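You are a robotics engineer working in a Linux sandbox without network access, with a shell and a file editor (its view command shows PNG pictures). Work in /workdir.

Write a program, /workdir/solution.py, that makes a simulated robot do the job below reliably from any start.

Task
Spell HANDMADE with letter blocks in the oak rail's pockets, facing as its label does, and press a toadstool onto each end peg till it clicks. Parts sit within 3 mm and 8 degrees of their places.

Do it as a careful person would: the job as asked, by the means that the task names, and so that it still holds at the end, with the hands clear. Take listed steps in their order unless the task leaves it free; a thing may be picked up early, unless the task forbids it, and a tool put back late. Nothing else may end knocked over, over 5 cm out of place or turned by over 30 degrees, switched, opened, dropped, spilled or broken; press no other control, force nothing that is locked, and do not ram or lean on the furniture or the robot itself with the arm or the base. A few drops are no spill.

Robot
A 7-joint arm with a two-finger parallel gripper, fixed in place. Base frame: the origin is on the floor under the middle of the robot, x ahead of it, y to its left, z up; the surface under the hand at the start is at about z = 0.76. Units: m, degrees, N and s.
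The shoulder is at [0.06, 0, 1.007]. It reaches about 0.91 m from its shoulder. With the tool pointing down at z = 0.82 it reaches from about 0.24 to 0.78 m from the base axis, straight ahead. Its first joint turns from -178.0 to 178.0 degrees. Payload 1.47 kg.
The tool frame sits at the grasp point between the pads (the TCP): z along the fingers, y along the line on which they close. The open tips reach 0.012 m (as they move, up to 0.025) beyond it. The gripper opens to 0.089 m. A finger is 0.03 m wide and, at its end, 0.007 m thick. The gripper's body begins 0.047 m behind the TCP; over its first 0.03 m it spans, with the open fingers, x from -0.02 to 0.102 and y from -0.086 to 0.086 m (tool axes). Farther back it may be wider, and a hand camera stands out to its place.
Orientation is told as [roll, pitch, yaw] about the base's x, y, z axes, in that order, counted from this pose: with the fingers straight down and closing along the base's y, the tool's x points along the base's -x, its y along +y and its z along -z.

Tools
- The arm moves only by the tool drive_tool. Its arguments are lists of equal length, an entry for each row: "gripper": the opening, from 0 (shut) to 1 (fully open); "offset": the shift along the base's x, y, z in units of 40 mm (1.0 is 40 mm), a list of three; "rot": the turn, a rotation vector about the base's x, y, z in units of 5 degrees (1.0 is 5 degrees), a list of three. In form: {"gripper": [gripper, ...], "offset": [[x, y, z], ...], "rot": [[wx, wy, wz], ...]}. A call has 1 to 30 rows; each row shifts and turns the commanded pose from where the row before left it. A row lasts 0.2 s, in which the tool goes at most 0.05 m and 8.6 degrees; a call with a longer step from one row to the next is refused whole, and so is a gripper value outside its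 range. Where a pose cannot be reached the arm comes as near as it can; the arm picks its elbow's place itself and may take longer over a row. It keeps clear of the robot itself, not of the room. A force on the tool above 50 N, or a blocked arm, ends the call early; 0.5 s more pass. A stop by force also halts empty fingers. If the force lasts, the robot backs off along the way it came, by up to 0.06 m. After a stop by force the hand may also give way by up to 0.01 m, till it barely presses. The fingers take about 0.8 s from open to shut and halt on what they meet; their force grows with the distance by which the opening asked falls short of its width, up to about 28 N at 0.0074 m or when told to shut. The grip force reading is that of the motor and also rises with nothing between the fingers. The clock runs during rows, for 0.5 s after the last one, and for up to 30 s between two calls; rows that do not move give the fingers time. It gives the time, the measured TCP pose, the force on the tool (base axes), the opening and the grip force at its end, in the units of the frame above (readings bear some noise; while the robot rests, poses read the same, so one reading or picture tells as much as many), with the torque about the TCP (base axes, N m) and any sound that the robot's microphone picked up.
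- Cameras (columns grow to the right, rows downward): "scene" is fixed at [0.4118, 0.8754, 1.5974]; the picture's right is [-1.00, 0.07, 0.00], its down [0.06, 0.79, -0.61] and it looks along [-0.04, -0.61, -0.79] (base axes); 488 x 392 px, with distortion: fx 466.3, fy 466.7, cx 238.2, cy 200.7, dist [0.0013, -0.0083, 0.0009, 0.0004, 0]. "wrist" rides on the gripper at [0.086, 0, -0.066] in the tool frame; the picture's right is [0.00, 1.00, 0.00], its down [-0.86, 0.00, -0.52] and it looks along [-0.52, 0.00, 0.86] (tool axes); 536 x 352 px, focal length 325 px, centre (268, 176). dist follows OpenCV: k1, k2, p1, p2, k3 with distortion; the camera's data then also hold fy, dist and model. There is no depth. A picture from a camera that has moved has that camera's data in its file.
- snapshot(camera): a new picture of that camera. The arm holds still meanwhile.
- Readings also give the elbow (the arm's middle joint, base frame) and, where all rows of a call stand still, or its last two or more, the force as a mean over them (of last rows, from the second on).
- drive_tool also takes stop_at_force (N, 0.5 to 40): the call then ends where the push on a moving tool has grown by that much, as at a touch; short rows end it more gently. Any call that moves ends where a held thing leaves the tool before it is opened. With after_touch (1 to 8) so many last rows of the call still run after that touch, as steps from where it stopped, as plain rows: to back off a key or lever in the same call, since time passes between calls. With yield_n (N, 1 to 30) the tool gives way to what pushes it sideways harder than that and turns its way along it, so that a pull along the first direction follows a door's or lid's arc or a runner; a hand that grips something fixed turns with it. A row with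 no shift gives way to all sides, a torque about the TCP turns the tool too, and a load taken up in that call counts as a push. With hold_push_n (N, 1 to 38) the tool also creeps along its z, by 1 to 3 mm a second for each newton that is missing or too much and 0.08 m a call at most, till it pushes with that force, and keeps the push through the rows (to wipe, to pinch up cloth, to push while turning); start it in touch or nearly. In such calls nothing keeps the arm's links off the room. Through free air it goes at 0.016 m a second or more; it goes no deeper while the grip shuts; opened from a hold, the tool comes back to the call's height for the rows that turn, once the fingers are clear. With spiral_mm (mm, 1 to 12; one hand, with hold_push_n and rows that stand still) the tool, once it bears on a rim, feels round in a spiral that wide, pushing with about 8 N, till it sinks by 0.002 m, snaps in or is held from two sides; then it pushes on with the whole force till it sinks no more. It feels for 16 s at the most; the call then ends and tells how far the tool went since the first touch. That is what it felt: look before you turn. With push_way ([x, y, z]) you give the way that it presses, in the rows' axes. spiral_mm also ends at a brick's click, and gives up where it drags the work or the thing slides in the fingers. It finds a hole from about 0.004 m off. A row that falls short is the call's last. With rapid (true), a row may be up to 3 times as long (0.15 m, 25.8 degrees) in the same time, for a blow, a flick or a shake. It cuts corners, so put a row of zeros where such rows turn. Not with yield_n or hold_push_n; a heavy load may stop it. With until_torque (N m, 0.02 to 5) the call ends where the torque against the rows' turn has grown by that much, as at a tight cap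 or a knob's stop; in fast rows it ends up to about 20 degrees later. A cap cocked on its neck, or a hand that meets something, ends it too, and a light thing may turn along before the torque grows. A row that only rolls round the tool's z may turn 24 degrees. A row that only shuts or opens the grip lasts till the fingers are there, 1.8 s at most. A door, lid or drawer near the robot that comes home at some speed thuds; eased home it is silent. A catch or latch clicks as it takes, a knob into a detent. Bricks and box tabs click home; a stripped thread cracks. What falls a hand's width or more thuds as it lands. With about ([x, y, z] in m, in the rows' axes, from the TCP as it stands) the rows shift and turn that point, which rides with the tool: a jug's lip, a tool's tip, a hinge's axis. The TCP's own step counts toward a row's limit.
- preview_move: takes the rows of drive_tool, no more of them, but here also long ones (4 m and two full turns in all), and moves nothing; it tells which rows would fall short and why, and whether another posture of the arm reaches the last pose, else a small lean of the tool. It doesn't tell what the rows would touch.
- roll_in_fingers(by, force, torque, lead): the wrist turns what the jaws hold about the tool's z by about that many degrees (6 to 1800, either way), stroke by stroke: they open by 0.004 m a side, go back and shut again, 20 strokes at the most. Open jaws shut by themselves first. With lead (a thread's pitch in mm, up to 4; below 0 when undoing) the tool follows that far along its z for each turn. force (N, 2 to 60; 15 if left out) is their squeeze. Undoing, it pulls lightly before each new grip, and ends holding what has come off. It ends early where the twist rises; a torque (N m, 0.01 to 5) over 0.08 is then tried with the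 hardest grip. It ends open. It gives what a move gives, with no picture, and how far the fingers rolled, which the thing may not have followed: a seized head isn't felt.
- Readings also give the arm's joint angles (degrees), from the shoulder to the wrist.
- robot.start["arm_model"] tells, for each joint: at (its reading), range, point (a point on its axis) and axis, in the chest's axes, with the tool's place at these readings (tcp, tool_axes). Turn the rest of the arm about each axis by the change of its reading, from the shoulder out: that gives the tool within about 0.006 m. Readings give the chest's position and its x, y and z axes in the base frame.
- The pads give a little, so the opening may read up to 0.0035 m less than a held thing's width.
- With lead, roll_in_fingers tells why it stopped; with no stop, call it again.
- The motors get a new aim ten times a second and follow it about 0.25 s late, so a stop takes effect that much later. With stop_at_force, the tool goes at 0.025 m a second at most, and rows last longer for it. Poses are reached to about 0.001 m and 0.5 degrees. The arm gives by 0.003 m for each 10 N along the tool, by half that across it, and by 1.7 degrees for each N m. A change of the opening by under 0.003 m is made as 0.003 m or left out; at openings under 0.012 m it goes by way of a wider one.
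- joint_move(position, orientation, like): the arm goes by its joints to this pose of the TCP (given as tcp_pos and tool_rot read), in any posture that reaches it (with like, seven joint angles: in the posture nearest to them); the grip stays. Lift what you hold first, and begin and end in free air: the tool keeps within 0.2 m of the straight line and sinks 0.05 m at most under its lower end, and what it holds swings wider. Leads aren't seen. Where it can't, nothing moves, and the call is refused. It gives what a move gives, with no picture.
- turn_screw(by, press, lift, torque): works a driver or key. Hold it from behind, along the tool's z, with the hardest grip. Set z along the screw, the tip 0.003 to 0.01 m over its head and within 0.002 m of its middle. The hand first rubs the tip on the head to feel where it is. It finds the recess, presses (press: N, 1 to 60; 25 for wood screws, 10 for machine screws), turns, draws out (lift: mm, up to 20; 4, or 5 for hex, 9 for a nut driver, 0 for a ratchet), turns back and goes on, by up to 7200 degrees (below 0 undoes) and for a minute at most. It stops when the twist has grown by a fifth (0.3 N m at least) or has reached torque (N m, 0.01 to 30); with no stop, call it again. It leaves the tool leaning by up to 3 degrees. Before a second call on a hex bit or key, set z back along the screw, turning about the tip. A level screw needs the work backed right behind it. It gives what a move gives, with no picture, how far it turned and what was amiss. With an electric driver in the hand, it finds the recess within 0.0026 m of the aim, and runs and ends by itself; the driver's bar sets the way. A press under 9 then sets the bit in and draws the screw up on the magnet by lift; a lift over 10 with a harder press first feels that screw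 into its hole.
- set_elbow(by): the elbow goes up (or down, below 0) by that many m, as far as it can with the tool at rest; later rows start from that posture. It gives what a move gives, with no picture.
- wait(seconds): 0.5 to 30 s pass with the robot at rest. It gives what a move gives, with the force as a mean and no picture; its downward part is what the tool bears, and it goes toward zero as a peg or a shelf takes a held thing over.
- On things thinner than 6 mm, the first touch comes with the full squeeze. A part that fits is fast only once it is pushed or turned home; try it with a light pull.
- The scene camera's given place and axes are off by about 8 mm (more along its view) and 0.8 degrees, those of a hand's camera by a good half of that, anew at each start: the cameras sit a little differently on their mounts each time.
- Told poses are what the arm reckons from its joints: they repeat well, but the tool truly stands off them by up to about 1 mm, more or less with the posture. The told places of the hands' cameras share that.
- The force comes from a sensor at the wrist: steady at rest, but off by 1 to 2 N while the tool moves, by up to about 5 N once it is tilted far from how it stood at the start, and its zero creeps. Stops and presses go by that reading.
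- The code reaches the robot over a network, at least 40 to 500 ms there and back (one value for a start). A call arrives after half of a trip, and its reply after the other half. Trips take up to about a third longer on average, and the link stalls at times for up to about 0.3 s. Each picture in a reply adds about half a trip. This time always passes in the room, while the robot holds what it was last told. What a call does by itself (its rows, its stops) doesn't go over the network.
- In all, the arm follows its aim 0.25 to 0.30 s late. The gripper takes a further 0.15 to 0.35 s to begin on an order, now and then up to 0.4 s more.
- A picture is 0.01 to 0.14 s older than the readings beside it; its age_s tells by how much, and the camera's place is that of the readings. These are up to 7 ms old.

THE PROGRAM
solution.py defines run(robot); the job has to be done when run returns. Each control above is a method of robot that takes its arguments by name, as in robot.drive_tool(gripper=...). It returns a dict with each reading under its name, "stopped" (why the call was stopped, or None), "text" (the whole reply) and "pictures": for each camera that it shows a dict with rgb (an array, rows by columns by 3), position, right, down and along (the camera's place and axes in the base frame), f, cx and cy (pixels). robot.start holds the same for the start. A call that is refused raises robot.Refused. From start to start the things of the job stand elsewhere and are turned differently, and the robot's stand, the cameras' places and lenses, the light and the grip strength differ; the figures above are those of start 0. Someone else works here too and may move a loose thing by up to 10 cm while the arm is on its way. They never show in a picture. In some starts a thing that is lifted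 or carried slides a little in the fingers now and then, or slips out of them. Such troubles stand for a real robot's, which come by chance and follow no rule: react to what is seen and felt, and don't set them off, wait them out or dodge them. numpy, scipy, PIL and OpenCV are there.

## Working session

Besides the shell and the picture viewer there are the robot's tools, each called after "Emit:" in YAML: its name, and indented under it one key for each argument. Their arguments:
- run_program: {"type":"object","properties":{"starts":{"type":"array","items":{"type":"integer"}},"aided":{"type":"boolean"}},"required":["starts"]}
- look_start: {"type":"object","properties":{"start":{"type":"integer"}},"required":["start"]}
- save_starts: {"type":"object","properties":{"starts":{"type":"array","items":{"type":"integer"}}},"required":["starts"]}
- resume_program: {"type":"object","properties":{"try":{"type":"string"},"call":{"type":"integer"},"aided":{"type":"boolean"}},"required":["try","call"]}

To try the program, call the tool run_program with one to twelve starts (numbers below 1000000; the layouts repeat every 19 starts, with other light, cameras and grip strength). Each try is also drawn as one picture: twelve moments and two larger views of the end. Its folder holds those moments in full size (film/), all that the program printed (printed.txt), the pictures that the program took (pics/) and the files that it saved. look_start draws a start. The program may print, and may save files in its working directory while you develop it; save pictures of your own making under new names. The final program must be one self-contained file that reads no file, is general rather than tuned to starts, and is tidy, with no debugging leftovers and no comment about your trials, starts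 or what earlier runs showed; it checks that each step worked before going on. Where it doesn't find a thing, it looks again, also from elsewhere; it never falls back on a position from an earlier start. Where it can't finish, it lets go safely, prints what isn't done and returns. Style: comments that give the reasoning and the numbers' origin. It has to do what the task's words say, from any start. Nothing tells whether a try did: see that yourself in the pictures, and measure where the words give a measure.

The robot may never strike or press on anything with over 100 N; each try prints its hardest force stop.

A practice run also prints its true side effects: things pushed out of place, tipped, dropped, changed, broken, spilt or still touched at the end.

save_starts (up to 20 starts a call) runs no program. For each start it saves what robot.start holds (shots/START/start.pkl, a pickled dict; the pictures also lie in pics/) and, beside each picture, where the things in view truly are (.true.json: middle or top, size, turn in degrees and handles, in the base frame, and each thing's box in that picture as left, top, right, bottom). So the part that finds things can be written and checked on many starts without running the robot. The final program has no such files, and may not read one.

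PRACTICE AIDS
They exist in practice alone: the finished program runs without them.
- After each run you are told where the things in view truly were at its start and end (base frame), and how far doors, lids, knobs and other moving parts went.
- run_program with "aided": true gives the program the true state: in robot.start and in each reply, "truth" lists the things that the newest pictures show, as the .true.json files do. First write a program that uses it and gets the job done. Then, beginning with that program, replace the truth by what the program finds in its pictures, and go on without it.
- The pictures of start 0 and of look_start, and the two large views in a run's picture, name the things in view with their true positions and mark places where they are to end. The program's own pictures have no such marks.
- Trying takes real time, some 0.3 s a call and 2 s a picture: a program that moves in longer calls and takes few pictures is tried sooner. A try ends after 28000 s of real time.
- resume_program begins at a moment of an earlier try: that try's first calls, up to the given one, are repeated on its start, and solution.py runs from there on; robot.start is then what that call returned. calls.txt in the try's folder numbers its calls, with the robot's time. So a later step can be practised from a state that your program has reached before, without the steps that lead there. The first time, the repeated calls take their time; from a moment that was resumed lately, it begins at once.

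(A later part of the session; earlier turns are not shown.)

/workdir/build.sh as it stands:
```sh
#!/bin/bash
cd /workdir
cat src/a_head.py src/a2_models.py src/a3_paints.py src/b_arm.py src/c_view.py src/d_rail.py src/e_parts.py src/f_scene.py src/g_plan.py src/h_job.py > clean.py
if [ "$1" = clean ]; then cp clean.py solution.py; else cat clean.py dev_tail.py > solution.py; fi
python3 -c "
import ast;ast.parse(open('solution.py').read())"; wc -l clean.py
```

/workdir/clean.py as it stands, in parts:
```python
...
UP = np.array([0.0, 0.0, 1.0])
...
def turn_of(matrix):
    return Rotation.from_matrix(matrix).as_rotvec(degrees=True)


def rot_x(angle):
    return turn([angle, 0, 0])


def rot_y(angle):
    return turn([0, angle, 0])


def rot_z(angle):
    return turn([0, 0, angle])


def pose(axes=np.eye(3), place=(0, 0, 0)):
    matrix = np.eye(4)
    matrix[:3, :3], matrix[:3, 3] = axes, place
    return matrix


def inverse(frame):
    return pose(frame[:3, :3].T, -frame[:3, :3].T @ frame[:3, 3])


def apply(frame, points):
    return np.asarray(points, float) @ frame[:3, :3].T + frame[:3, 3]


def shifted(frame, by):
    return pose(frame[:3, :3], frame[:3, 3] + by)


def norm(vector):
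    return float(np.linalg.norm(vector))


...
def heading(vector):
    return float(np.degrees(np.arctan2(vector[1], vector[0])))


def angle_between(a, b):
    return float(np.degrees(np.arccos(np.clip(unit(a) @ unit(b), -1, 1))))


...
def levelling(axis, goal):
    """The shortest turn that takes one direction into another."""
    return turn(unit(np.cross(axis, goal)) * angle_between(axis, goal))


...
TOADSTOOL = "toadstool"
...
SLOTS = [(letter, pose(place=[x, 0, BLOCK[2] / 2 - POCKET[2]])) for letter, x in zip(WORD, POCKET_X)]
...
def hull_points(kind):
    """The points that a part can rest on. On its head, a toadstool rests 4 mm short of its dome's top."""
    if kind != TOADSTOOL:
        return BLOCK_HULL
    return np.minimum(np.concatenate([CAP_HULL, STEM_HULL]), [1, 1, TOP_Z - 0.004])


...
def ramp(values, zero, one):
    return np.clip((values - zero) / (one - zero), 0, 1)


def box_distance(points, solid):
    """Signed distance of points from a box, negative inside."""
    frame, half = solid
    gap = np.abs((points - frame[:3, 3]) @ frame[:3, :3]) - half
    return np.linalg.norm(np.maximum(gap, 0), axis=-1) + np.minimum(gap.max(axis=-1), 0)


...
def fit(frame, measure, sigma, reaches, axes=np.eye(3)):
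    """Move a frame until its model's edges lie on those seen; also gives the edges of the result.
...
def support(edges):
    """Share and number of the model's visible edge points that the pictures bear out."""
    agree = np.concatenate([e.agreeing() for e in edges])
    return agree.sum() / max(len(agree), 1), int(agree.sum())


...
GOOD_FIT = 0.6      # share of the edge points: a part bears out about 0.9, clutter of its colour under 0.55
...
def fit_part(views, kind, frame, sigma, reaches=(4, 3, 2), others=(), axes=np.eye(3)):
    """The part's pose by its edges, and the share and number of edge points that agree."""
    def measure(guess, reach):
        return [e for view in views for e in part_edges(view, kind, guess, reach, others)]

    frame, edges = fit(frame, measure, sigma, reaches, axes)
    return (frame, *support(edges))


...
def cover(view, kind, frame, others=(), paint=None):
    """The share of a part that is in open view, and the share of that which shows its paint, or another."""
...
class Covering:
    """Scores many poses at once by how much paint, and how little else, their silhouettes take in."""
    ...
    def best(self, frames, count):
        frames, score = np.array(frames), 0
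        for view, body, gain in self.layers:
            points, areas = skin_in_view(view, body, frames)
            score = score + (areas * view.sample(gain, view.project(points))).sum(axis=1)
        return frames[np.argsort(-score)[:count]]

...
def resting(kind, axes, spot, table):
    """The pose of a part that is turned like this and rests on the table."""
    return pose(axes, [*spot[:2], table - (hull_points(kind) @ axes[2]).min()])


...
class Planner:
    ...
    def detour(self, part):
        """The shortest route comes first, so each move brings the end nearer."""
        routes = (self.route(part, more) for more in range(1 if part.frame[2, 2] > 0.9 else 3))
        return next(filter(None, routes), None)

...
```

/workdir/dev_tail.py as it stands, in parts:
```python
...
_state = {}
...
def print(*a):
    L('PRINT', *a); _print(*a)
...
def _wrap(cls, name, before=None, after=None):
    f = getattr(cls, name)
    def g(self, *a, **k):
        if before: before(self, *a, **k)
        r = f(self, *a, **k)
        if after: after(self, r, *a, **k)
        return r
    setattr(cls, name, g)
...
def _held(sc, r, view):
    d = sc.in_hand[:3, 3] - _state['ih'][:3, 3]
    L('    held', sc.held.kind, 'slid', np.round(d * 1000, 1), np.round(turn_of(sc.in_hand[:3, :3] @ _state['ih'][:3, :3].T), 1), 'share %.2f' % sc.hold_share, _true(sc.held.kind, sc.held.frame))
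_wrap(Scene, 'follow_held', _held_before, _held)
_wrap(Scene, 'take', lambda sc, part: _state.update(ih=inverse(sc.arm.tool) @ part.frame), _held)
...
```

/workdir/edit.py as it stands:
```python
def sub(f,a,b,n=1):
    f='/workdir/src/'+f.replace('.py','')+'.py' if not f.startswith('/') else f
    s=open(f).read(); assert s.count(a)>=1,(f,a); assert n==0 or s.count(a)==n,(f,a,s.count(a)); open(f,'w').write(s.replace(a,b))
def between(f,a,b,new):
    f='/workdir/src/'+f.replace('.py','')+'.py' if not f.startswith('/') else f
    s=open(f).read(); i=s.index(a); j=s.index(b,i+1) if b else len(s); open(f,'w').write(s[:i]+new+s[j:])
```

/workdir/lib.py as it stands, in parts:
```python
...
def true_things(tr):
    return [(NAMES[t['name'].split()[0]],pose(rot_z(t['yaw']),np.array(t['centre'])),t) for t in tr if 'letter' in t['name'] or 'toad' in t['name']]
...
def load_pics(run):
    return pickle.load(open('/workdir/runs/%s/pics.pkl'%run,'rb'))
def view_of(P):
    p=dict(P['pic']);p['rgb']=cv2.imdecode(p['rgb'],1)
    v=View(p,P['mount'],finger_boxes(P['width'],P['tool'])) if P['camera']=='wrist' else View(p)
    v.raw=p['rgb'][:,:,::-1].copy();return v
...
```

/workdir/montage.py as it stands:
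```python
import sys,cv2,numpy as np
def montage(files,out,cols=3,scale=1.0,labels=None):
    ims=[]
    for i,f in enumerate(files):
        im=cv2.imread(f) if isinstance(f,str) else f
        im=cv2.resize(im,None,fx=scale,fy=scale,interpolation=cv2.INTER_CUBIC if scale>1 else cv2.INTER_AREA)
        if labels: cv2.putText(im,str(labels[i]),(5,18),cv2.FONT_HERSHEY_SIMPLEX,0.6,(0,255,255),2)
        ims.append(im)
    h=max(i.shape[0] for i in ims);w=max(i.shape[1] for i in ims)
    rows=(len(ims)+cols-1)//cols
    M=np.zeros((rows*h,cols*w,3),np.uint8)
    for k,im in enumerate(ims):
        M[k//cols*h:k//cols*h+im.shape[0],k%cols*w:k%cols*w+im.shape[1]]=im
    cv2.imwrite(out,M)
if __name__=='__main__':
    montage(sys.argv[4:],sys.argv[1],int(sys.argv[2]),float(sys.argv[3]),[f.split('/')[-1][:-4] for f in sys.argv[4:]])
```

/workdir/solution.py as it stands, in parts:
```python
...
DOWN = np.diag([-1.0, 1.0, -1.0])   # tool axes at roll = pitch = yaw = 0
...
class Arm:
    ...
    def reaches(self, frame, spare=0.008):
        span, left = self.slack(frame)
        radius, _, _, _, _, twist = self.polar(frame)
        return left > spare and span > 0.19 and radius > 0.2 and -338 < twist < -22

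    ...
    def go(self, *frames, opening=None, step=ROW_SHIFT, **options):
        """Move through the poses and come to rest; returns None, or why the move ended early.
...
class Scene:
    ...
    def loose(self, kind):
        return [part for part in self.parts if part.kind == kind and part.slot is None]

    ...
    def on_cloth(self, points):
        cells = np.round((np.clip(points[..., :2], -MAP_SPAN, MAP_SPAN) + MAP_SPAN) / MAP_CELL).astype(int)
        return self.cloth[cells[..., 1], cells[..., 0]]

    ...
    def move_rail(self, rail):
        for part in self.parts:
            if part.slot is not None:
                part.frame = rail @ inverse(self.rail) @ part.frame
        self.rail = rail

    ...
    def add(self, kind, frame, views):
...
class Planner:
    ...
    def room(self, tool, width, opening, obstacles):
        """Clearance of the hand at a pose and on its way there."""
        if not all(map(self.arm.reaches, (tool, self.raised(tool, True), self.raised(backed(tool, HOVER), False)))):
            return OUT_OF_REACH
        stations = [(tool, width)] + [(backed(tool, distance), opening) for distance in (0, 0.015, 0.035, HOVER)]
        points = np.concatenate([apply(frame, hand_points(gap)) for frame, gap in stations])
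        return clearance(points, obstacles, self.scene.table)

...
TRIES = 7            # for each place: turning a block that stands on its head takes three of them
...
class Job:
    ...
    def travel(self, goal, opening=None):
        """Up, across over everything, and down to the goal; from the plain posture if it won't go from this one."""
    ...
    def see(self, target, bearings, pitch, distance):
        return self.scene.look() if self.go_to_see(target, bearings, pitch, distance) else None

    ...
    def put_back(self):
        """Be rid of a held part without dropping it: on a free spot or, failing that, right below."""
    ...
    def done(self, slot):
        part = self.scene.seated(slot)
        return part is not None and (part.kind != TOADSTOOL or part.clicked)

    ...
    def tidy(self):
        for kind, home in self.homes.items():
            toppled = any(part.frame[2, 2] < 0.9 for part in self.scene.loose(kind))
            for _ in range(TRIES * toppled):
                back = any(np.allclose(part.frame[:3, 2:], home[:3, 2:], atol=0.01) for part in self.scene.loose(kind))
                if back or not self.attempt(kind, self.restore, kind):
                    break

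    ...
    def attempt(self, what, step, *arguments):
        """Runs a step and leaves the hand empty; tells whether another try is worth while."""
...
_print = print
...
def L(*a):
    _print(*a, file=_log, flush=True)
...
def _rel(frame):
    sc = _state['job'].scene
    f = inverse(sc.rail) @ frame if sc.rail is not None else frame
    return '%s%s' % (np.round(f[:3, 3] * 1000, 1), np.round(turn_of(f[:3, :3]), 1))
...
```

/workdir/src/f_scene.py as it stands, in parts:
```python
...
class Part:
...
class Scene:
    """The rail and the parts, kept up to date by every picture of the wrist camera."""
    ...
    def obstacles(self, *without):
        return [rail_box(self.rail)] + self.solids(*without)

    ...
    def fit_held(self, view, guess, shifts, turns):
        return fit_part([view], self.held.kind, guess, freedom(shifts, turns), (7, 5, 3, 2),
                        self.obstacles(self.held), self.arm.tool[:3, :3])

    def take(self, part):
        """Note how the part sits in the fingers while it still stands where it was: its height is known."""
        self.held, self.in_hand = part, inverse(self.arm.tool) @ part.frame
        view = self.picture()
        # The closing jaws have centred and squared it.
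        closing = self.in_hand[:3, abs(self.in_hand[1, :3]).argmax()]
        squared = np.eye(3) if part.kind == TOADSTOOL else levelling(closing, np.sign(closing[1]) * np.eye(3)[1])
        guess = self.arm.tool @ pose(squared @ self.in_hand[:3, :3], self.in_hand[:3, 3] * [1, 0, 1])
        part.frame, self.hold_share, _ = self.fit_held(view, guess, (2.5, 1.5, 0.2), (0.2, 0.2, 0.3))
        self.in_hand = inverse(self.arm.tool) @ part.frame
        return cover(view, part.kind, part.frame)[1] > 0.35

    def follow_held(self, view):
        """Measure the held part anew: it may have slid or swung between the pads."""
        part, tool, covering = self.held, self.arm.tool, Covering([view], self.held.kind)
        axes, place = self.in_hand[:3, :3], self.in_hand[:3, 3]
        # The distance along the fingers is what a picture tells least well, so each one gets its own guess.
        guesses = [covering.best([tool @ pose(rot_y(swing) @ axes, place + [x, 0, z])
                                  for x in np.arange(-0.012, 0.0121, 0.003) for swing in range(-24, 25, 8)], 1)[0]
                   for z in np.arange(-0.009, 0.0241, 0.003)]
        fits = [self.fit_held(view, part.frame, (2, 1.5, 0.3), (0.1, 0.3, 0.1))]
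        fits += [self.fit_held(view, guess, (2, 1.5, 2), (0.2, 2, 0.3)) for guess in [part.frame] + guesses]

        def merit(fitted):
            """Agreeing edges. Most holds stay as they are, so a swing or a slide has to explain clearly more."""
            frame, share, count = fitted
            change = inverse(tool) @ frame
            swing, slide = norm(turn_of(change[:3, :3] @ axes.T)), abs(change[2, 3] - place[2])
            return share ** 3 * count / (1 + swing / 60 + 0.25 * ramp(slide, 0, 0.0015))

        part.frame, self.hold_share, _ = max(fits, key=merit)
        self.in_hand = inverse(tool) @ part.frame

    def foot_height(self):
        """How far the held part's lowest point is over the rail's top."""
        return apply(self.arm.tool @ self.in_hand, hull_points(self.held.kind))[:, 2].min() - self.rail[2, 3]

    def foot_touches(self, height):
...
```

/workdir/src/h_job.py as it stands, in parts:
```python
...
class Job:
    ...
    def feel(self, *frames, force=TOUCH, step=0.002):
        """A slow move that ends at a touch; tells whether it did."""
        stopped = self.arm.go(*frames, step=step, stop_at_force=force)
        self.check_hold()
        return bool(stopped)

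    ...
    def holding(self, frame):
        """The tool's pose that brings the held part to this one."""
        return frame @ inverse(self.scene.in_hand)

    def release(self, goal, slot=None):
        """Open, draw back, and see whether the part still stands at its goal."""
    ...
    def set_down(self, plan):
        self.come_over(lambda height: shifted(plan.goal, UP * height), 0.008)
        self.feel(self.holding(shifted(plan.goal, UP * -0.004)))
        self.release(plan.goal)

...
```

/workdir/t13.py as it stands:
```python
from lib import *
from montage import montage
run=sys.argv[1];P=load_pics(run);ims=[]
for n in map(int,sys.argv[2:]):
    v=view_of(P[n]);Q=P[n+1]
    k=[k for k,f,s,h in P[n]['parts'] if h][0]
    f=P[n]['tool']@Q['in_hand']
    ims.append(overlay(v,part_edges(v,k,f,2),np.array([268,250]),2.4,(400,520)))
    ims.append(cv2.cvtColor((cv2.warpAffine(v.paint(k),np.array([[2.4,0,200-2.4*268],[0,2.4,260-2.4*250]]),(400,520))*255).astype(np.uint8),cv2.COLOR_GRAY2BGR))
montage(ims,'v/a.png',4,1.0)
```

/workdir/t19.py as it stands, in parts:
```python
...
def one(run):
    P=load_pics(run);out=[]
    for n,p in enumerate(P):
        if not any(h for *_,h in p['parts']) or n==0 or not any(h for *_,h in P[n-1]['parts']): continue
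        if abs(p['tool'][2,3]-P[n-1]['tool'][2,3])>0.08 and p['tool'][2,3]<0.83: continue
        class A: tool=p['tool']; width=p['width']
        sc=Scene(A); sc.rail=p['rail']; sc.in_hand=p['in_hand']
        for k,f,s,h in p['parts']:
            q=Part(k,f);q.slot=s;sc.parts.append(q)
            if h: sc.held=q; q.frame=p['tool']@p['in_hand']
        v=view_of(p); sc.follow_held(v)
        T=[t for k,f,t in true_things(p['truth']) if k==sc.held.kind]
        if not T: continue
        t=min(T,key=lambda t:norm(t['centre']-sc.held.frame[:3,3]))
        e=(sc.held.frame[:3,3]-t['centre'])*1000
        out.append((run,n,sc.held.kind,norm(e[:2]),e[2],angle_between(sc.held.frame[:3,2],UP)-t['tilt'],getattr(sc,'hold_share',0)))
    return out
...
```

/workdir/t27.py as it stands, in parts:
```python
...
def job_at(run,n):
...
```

```bash
cd /workdir && cat > /tmp/e1.py <<'EOF'
from edit import *
sub('e_parts','''    frame, edges = fit(frame, measure, sigma, reaches, axes)
    return (frame, *support(edges))
''','''    fitted, edges = fit(frame, measure, sigma, reaches, axes)
    if kind == TOADSTOOL:
        # It is round, so a turn about its own axis means nothing.
        fitted = pose(levelling(frame[:3, 2], fitted[:3, 2]) @ frame[:3, :3], fitted[:3, 3])
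    return (fitted, *support(edges))
''')
sub('f_scene','''        part.frame, self.hold_share, _ = self.fit_held(view, guess, (2.5, 1.5, 0.2), (0.2, 0.2, 0.3))
        self.in_hand = inverse(self.arm.tool) @ part.frame
        return cover(view, part.kind, part.frame)[1] > 0.35
''','''        part.frame, share, _ = self.fit_held(view, guess, (2.5, 1.5, 0.2), (0.2, 0.2, 0.3))
        self.in_hand = inverse(self.arm.tool) @ part.frame
        return share > GOOD_FIT or cover(view, part.kind, part.frame, self.obstacles(part))[1] > 0.35
''')
EOF
python3 /tmp/e1.py; cat > t29.py <<'EOF'
"""candidates of follow_held on one picture: t29.py run:n ..."""
from lib import *
for a in sys.argv[1:]:
    run,n=a.split(':'); n=int(n); P=load_pics(run); p=P[n]
    class A: tool=p['tool']; width=p['width']
    sc=Scene(A); sc.rail=p['rail']; sc.in_hand=p['in_hand']
    for k,f,s,h in p['parts']:
        q=Part(k,f);q.slot=s;sc.parts.append(q)
        if h: sc.held=q; q.frame=p['tool']@p['in_hand']
    T=[t for k,f,t in true_things(p['truth']) if k==sc.held.kind]; t=min(T,key=lambda t:norm(t['centre']-sc.held.frame[:3,3]))
    fh=sc.fit_held; ih=sc.in_hand.copy()
    def spy(view,guess,a,b):
        r=fh(view,guess,a,b); ch=inverse(A.tool)@r[0]
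        print('  ',np.round((ch-ih)[:3,3]*1000,1),np.round(turn_of(ch[:3,:3]@ih[:3,:3].T),1),'share %.2f n %d'%r[1:],'cover %.2f %.2f'%cover(view,sc.held.kind,r[0],sc.obstacles(sc.held)),'err',np.round((r[0][:3,3]-t['centre'])*1000,1),'tilt %.0f/%.0f'%(angle_between(r[0][:3,2],UP),t['tilt']))
        return r
    sc.fit_held=spy; print(a,sc.held.kind); sc.follow_held(view_of(p))
EOF
python3 t29.py 017_start4:54 017_start8:56 017_start2:46; python3 t13.py 017_start4 53 54 55
```

```text
017_start4:54 H
   [-0.9 -0.  -0. ] [-0. -0.  0.] share 0.80 n 36 cover 0.89 0.83 err [-0.4 -1.7 -0.6] tilt 90/90
   [-0.5 -0.  -0.5] [-0.  -0.1  0.1] share 0.80 n 36 cover 0.89 0.82 err [-0.3 -1.3 -0.1] tilt 90/90
   [ 8.6  0.1 -7.7] [ -0.  -15.7   0.1] share 0.75 n 40 cover 0.82 0.74 err [2.3 7.5 7.1] tilt 90/90
   [ 3.6  0.  -5.1] [-0.  -0.4  0.1] share 0.93 n 40 cover 0.83 0.84 err [0.8 2.7 4.5] tilt 90/90
   [ 0.4  0.  -2.6] [-0.1 24.   0.1] share 0.95 n 36 cover 0.92 0.86 err [-0.1 -0.4  2. ] tilt 90/90
   [-2.4  0.   0.5] [-0.  24.   0.1] share 0.97 n 37 cover 0.96 0.83 err [-0.8 -3.1 -1.1] tilt 90/90
   [-5.1  0.3  3.8] [-0.   7.2  0. ] share 0.98 n 47 cover 0.96 0.83 err [-1.2 -5.7 -4.4] tilt 90/90
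   [-6.9  0.4  5.4] [-0.  15.9  0.1] share 0.76 n 41 cover 0.97 0.82 err [-1.7 -7.5 -6. ] tilt 90/90
   [-8.   0.   6.5] [-0.  16.8  0. ] share 0.43 n 41 cover 1.00 0.84 err [-2.3 -8.4 -7.2] tilt 90/90
   [-11.6  -0.7  10.8] [-0.1 24.4  0.1] share 0.44 n 42 cover 1.00 0.78 err [ -4.  -11.7 -11.4] tilt 90/90
   [-6.6 -2.2 13.6] [ -0.  -29.4   0.1] share 0.62 n 79 cover 1.00 0.98 err [ -4.1  -6.5 -14.2] tilt 90/90
   [-12.   -0.3  18.2] [ -0.  -25.3   0.1] share 0.71 n 79 cover 1.00 0.99 err [ -3.7 -12.2 -18.8] tilt 90/90
   [-9.7 -0.5 17.5] [-0.1 27.2 -0. ] share 0.57 n 62 cover 1.00 0.87 err [ -3.2 -10.  -18.1] tilt 90/90
   [-7.4 -0.8 17.8] [-0.1  0.8  0.1] share 0.49 n 56 cover 1.00 0.84 err [ -3.   -7.7 -18.4] tilt 90/90
017_start8:56 A
   [-0.4 -1.9  0.6] [-0.1 -1.2  0. ] share 0.58 n 80 cover 0.95 0.47 err [-11.6   4.6  11. ] tilt 1/11
   [-4.5 -0.9  5.4] [ 0.  -8.  -0.4] share 0.51 n 55 cover 1.00 0.54 err [-8.7  2.7  5.7] tilt 8/11
   [ 7.5  0.6 -6.1] [-0.4 14.3  0.5] share 0.40 n 57 cover 0.99 0.57 err [-16.1   3.1  20.6] tilt 14/11
   [ 7.1  0.6 -4.7] [-0.4 16.   0.4] share 0.42 n 61 cover 0.99 0.58 err [-15.    2.8  19.8] tilt 16/11
   [ 9.2  0.5 -3.4] [-0.4 24.4  0.6] share 0.34 n 50 cover 1.00 0.53 err [-13.1   2.4  21.5] tilt 24/11
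   [5.1 0.3 2.8] [-0.2 24.1  0.3] share 0.57 n 71 cover 0.97 0.63 err [-8.6  1.4 15.6] tilt 24/11
   [4.9 0.3 2.8] [-0.3 23.8  0.2] share 0.58 n 72 cover 1.00 0.62 err [-8.6  1.4 15.4] tilt 24/11
   [4.5 0.1 3.1] [-0.2 23.5  0.1] share 0.58 n 71 cover 1.00 0.61 err [-8.4  1.5 14.9] tilt 23/11
   [-5.3 -1.2 12.5] [ 0.1 12.  -0.1] share 0.83 n 64 cover 0.91 0.68 err [-2.4  1.3  2.7] tilt 12/11
   [-4.2 -1.2 15.8] [ 0. 22. -0.] share 0.63 n 47 cover 0.91 0.85 err [1.  0.4 2.8] tilt 22/11
   [-6.7 -1.1 20.7] [ 0. 24.  0.] share 0.59 n 38 cover 0.88 0.84 err [ 4.8 -0.8 -1.1] tilt 24/11
   [-7.6 -1.2 21.8] [-0.  23.9  0.1] share 0.95 n 57 cover 0.88 0.83 err [ 5.5 -0.9 -2.3] tilt 24/11
   [-8.6 -1.1 22.9] [-0.  23.6  0.1] share 0.93 n 56 cover 0.86 0.82 err [ 6.2 -1.1 -3.6] tilt 23/11
   [-9.1 -1.1 23.6] [-0.  23.8  0. ] share 0.93 n 56 cover 0.86 0.82 err [ 6.7 -1.3 -4.3] tilt 24/11
017_start2:46 toadstool
   [-1.6 -0.2 -0.3] [-0.   0.2  0. ] share 0.31 n 55 cover 0.98 0.73 err [-1.7  2.4 -1.3] tilt 80/80
   [ 0.2 -0.4 -3.2] [-0.5  4.1  0.4] share 0.38 n 62 cover 0.98 0.75 err [-1.3  0.6  1.6] tilt 76/80
   [-2.   0.1 -4.5] [-0.6  4.5  0.5] share 0.39 n 60 cover 0.99 0.82 err [-0.  -1.2  0.2] tilt 76/80
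   [-4.5  0.8 -0.8] [-0.9 10.7  0.7] share 0.43 n 65 cover 0.98 0.88 err [-0.2  1.1 -3.6] tilt 70/80
   [-5.1  0.9 -0.1] [-0.7 11.4  0.7] share 0.42 n 65 cover 0.99 0.87 err [-0.2  1.6 -4.5] tilt 69/80
   [-6.4  1.   1.6] [-0.7 12.1  0.6] share 0.44 n 67 cover 0.99 0.88 err [-0.4  2.5 -6.4] tilt 68/80
   [-7.4  1.1  2.9] [-0.6 12.8  0.5] share 0.39 n 60 cover 0.99 0.88 err [-0.6  3.2 -7.9] tilt 68/80
   [-7.4  0.8  2.1] [-0.5 11.1  0.4] share 0.40 n 61 cover 0.98 0.88 err [-0.6  2.5 -7.5] tilt 69/80
   [-11.9   1.8   9.3] [-0.2 13.5  0.2] share 0.45 n 75 cover 0.99 0.90 err [ -1.2   7.1 -14.6] tilt 67/80
   [-13.1   2.5  11.8] [-0.1 21.3  0.2] share 0.46 n 76 cover 0.99 0.88 err [ -1.1   9.  -16.7] tilt 59/80
   [-16.1   2.5  15.5] [ 0.3 19.1 -0.3] share 0.44 n 71 cover 0.99 0.88 err [ -1.8  11.  -21. ] tilt 61/80
   [-13.7   2.   20.4] [ 0.  29.5 -0.1] share 0.29 n 46 cover 1.00 0.71 err [ -4.1  16.  -21. ] tilt 51/80
   [-11.    0.7  19.6] [ -0.1 -23.1   0. ] share 0.32 n 60 cover 1.00 0.58 err [ -5.5  15.9 -18.2] tilt 103/80
   [-8.2 -0.5 21.7] [  0.1 -28.   -0. ] share 0.19 n 33 cover 1.00 0.47 err [ -7.6  18.5 -16.6] tilt 108/80
```

View /workdir/v/a.png

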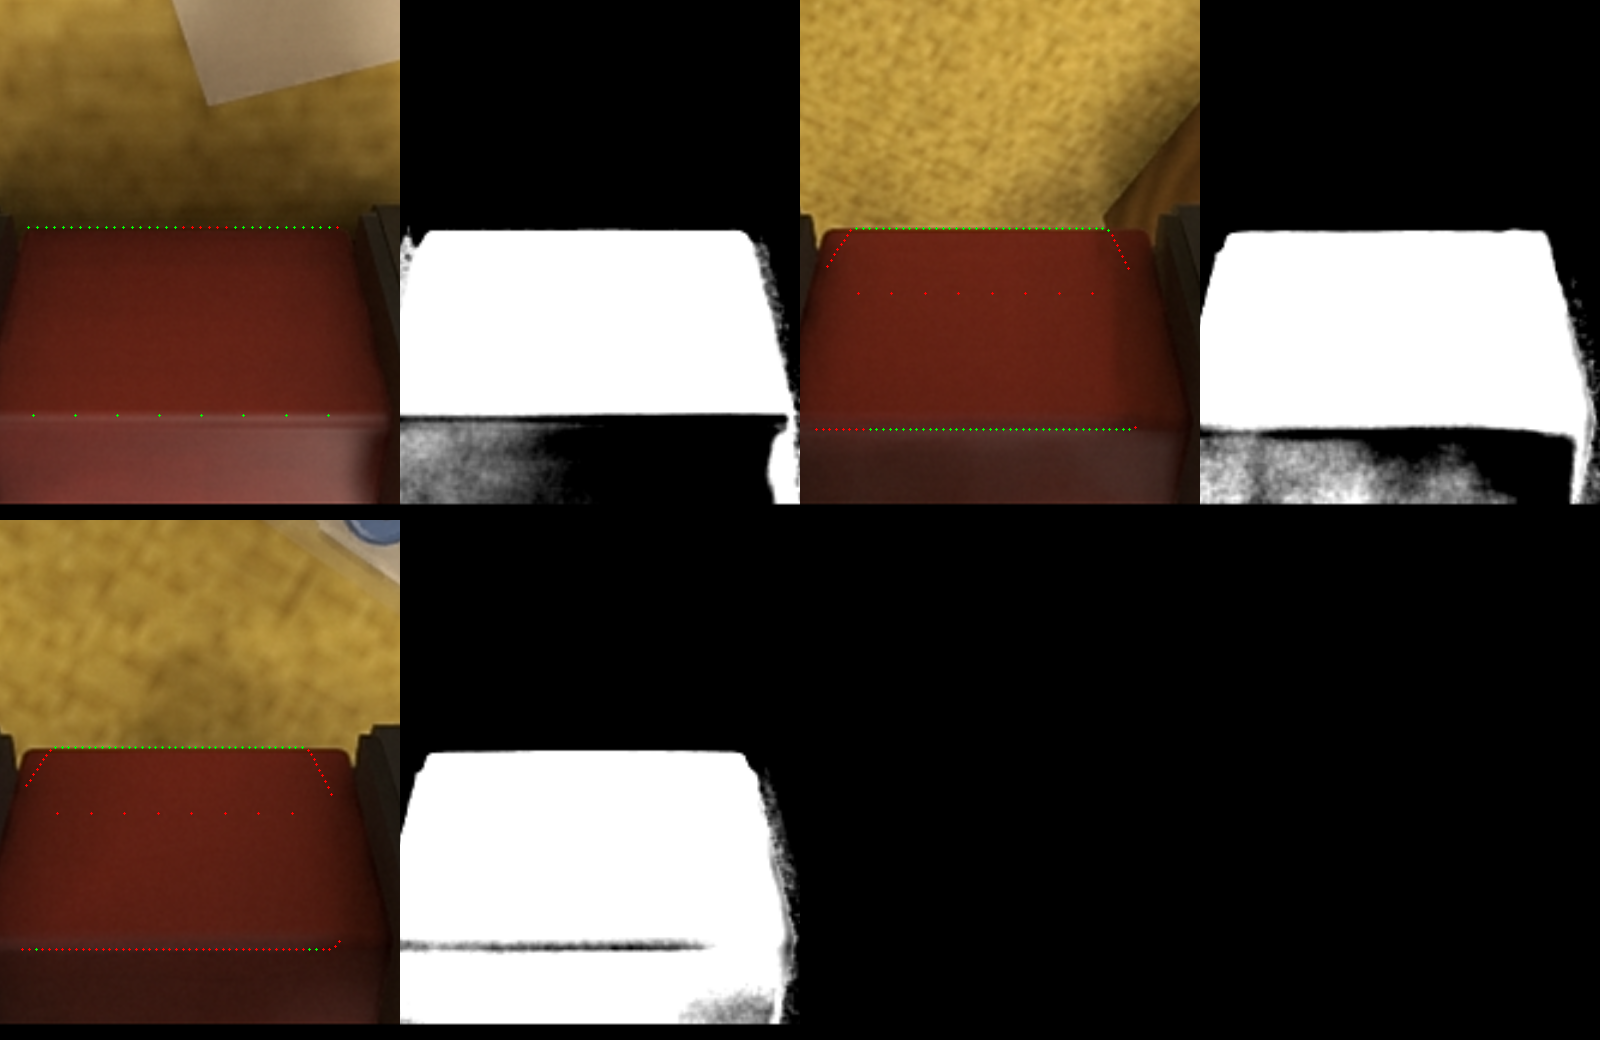

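```bash
cd /workdir && cat > /tmp/e2.py <<'EOF'
from edit import *
between('f_scene','    def follow_held(self, view):','    def foot_height','''    def follow_held(self, view):
        """Measure the held part anew: it may have slid or swung between the pads."""
        part, tool, covering = self.held, self.arm.tool, Covering([view], self.held.kind)
        axes, place = self.in_hand[:3, :3], self.in_hand[:3, 3]

        def merit(fitted):
            """Agreeing edges. Most holds stay as they are, so a swing or a slide has to explain clearly more."""
            frame, share, count = fitted
            change = inverse(tool) @ frame
            swing, slide = norm(turn_of(change[:3, :3] @ axes.T)), abs(change[2, 3] - place[2])
            return share ** 3 * count / (1 + swing / 60 + 0.25 * ramp(slide, 0, 0.0015))

        kept = self.fit_held(view, part.frame, (2, 1.5, 0.3), (0.1, 0.3, 0.1))
        fits = []
        # Where the fingers leave only one edge in view (some 40 points), many poses would fit it.
        if kept[1] < 0.75 or kept[2] > 45:
            # The distance along the fingers is what a picture tells least well, so each one gets its own guess.
            guesses = [covering.best([tool @ pose(rot_y(swing) @ axes, place + [x, 0, z])
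                                      for x in np.arange(-0.012, 0.0121, 0.003) for swing in range(-24, 25, 8)], 1)[0]
                       for z in np.arange(-0.009, 0.0241, 0.003)]
            fits = [self.fit_held(view, guess, (2, 1.5, 2), (0.2, 2, 0.3)) for guess in [part.frame] + guesses]
        part.frame = max([kept] + [fitted for fitted in fits if fitted[1] > GOOD_FIT], key=merit)[0]
        self.in_hand = inverse(tool) @ part.frame

''')
sub('h_job','''        self.feel(self.holding(shifted(plan.goal, UP * -0.004)))
        self.release(plan.goal)''','''        # The touch decides: in an awkward hold the picture may have the part's height wrong.
        self.feel(self.holding(shifted(plan.goal, UP * -0.025)))
        self.release(plan.goal)''')
sub('/workdir/dev_tail.py',"""'share %.2f' % sc.hold_share""","""'share %.2f' % _state['share'].get(sc.held.frame.tobytes(), -1)""")
sub('/workdir/dev_tail.py',"""_wrap(Scene, 'follow_held',""","""_state['share'] = {}
_wrap(Scene, 'fit_held', after=lambda sc, r, *a: _state['share'].update({r[0].tobytes(): r[1]}))
_wrap(Scene, 'follow_held',""")
sub('/workdir/t19.py',"getattr(sc,'hold_share',0)","1")
EOF
python3 /tmp/e2.py; time python3 t19.py 014 015 017
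```

```text
378 [[ 0.13 -2.46 -5.74  1.  ]
 [ 0.21 -1.14 -1.62  1.  ]
 [ 1.43  0.35  0.16  1.  ]
 [ 2.97  2.11  1.38  1.  ]
 [ 5.75  3.1  12.62  1.  ]]
('014_start20', 48, 'A') [ 3.    2.07 -1.27  1.  ]
('015_start12', 80, 'H') [ 2.19 -2.46  1.62  1.  ]
('015_start2', 83, 'A') [ 3.21 -1.14  0.09  1.  ]
('017_start12', 33, 'toadstool') [ 1.38  3.1  -4.48  1.  ]
('017_start12', 69, 'toadstool') [5.75 2.5  0.06 1.  ]
('017_start12', 74, 'toadstool') [ 1.63  0.79 -4.03  1.  ]
('017_start12', 91, 'A') [0.19 0.4  4.91 1.  ]
('017_start12', 101, 'toadstool') [ 1.35  1.08 -5.74  1.  ]
('017_start8', 55, 'A') [1.89 2.24 0.71 1.  ]
('017_start8', 56, 'A') [ 5.54 -2.34 12.62  1.  ]
('017_start8', 58, 'A') [1.65 2.69 0.57 1.  ]
real	0m38.071s
user	1m11.149s
sys	0m0.510s
```

```bash
cd /workdir && cat > t30.py <<'EOF'
"""Monte Carlo: can a tumbled part near the full rail be planned for?"""
from t27 import *
from multiprocessing import Pool
def one(seed):
    rng=np.random.default_rng(seed); run=['015_start2','015_start4','015_start8','015_start10','015_start12','015_start13'][seed%6]
    job,P=job_at(run,14); sc=job.scene
    kind=TOADSTOOL if KIND=='T' else 'E'
    sc.parts=[p for p in sc.parts if p.kind in 'FW']
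    for s in range(8 if KIND=='T' else 7):
        q=Part(SLOTS[s][0],sc.rail@SLOTS[s][1]); q.slot=s; sc.parts.append(q)
    while True:
        ax=rot_z(rng.uniform(0,360))@(rot_x(rng.choice([71,180])) if KIND=='T' else [rot_x(90),rot_x(-90),rot_y(90),rot_y(-90),rot_x(180)][rng.integers(5)])
        spot=apply(sc.rail,[rng.uniform(-.3,.3),rng.uniform(-.12,.1),0])
        f=resting(kind,ax,spot,sc.table)
        pts=apply(f,hull_points(kind))
        gap=min(box_distance(pts,s).min() for s in sc.obstacles())
        if 0.0005<gap<0.04: break
    part=Part(kind,f); sc.parts.append(part); t0=time.time()
    plan=job.planner.detour(part)
    loc=inverse(sc.rail)@f
    return bool(plan),gap,angle_between(ax[:,2],UP),loc[:2,3]*1000,heading(loc[:3,2]),time.time()-t0
KIND=sys.argv[1]
with Pool(2) as pool: R=pool.map(one,range(int(sys.argv[2])))
for r in sorted(R,key=lambda r:(round(r[2]),r[1])):
    print(r[0],'gap %.0f tilt %.0f'%(r[1]*1000,r[2]),np.round(r[3]),'dir %.0f %.1fs'%r[4:])
print(np.mean([r[0] for r in R]))
EOF
time python3 t30.py T 48; time python3 t30.py B 36 | grep -v True
```

```text
True gap 6 tilt 71 [-257.  -98.] dir 102 1.8s
True gap 10 tilt 71 [-13. -67.] dir 89 0.2s
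True gap 11 tilt 71 [266. -31.] dir 26 0.3s
True gap 11 tilt 71 [245. -64.] dir 114 0.4s
False gap 11 tilt 71 [ 55. -65.] dir -6 2.5s
True gap 14 tilt 71 [-223.  -95.] dir -156 0.3s
True gap 16 tilt 71 [149.  74.] dir -124 2.2s
True gap 17 tilt 71 [249.  69.] dir -148 0.4s
False gap 19 tilt 71 [42. 72.] dir 158 2.6s
True gap 20 tilt 71 [244.  75.] dir -140 0.5s
True gap 24 tilt 71 [137. -79.] dir 171 2.5s
True gap 25 tilt 71 [94. 86.] dir 102 0.3s
True gap 26 tilt 71 [-193.  -84.] dir -43 0.4s
True gap 27 tilt 71 [197. -87.] dir -59 0.5s
True gap 28 tilt 71 [-47. -97.] dir 34 0.5s
True gap 30 tilt 71 [-299.  -20.] dir -10 0.4s
True gap 31 tilt 71 [-29.  90.] dir 51 0.2s
True gap 31 tilt 71 [285.  47.] dir -11 0.5s
True gap 32 tilt 71 [-276.   64.] dir -69 0.4s
True gap 37 tilt 71 [-39.  94.] dir 39 1.7s
True gap 2 tilt 180 [-74.  56.] dir 175 16.2s
True gap 4 tilt 180 [-21. -97.] dir -138 17.8s
True gap 4 tilt 180 [253. -15.] dir -155 3.5s
True gap 5 tilt 180 [158.  59.] dir 161 16.3s
True gap 8 tilt 180 [ 12. -62.] dir -27 3.2s
True gap 8 tilt 180 [-224.   62.] dir -62 3.0s
True gap 9 tilt 180 [187. -62.] dir -93 3.6s
True gap 10 tilt 180 [-259.   35.] dir -150 3.2s
True gap 10 tilt 180 [-259.   37.] dir 132 3.1s
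True gap 15 tilt 180 [122.  69.] dir -106 3.8s
True gap 16 tilt 180 [165. -70.] dir -179 3.6s
True gap 19 tilt 180 [-102.   73.] dir -25 3.1s
True gap 20 tilt 180 [173.  74.] dir 131 3.5s
True gap 20 tilt 180 [123. -74.] dir -50 3.4s
True gap 21 tilt 180 [261.  59.] dir -142 3.4s
True gap 22 tilt 180 [-112.   76.] dir -55 3.5s
True gap 25 tilt 180 [181. -79.] dir -96 3.6s
True gap 26 tilt 180 [ -93. -110.] dir -156 3.9s
True gap 27 tilt 180 [-186.  -81.] dir 45 3.6s
True gap 27 tilt 180 [61. 81.] dir 150 3.5s
True gap 33 tilt 180 [175. -87.] dir 163 3.8s
True gap 34 tilt 180 [250.  84.] dir 150 3.3s
True gap 35 tilt 180 [-214.   89.] dir 140 3.3s
True gap 36 tilt 180 [  25. -103.] dir -9 3.8s
True gap 37 tilt 180 [  61. -114.] dir 1 3.6s
True gap 37 tilt 180 [-226. -109.] dir 74 3.3s
True gap 39 tilt 180 [-57.  93.] dir -1 3.7s
True gap 39 tilt 180 [288. -27.] dir -179 3.3s
0.9583333333333334
False gap 1 tilt 90 [-276. -109.] dir -160 0.9s
False gap 1 tilt 180 [131.  52.] dir 68 2.0s
0.9444444444444444
real	1m42.216s
user	2m48.430s
sys	0m0.767s

real	0m25.744s
user	0m47.455s
sys	0m0.567s
```

```bash
cd /workdir && cat > fault_mix.py <<'EOF'

# ================= fault injection: wrong beliefs, a missed click, a toppled spare block =================
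_F = dict(rng=None, done=set())
def _once(tag):
    if tag in _F['done']: return False
    _F['done'].add(tag); return True
def _rnd(job):
    if _F['rng'] is None: _F['rng'] = np.random.default_rng(int(abs(sum(job.robot.start['tcp_pos'])) * 1e4) + 2)
    return _F['rng']
def _jolt(job, frame, far, spin):
    r = _rnd(job)
    return pose(rot_z(r.uniform(-spin, spin)) @ frame[:3, :3], frame[:3, 3] + rot_z(r.uniform(0, 360)) @ [r.uniform(0.2, 1) * far, 0, 0])
_insert = Job.insert
def _insert2(job, plan):
    if plan.slot in (0, 3) and _once(('rail', plan.slot)):
        new = _jolt(job, job.scene.rail, 0.1 if plan.slot == 0 else 0.05, 12); L('FAULT rail', _rel(new)); _print('FAULT rail', _rel(new)); job.scene.move_rail(new)
    return _insert(job, plan)
Job.insert = _insert2
_press = Job.press
def _press2(job):
    if job.scene.held and _once('press'):
        L('FAULT no press'); return False
    return _press(job)
Job.press = _press2
def _topple(job):
    sc = job.scene
    for part in [p for p in sc.parts if p.kind in 'FW']:
        for side in (1, -1):
            way = part.frame[:3, 1] * side
            end = part.frame[:3, 3] + way * 0.05
            if min(box_distance(end, s) for s in sc.obstacles(part)) < 0.04 or not sc.on_cloth(end + way * 0.03): continue
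            for yaw in (90, -90):
                t = pose(rot_z(heading(way) + yaw) @ DOWN, part.frame[:3, 3] - way * 0.03 + UP * (0.018 + 0.0255))
                if job.arm.reaches(t) and job.planner.room(t, 0.0, 0.0, sc.obstacles(part)) > 0.003:
                    job.travel(t, 0); job.arm.go(shifted(t, way * 0.05), step=0.006); job.arm.go(shifted(job.arm.tool, UP * 0.08)); L('FAULT toppled', part.kind); _print('FAULT toppled', part.kind)
                    job.see(part.frame[:3, 3], [0, 90, 180, 270], 25, 0.3)
                    return
def _work(self):
    self.attempt('rail', self.survey)
    for _ in range(2):
        for slot in [0, 1, 2, 3, 8, 9]:
            if slot in (1, 9) and _once(('moved', slot)):
                for p in self.scene.loose(SLOTS[slot][0]):
                    p.frame = _jolt(self, p.frame, 0.1, 40); L('FAULT moved', p.kind, _rel(p.frame))
            for _ in range(TRIES):
                if self.done(slot) or not self.attempt(SLOTS[slot][0], self.fill, slot): break
    self.attempt('topple', _topple, self)
    self.attempt('table', self.round_up); self.tidy()
    _print('RESULT', [self.done(s) for s in [0, 1, 2, 3, 8, 9]])
Job.work = _work
Job.finish = lambda self: self.put_back()
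EOF
./build.sh && cat fault_mix.py >> solution.py
```

```text
1956 clean.py
```

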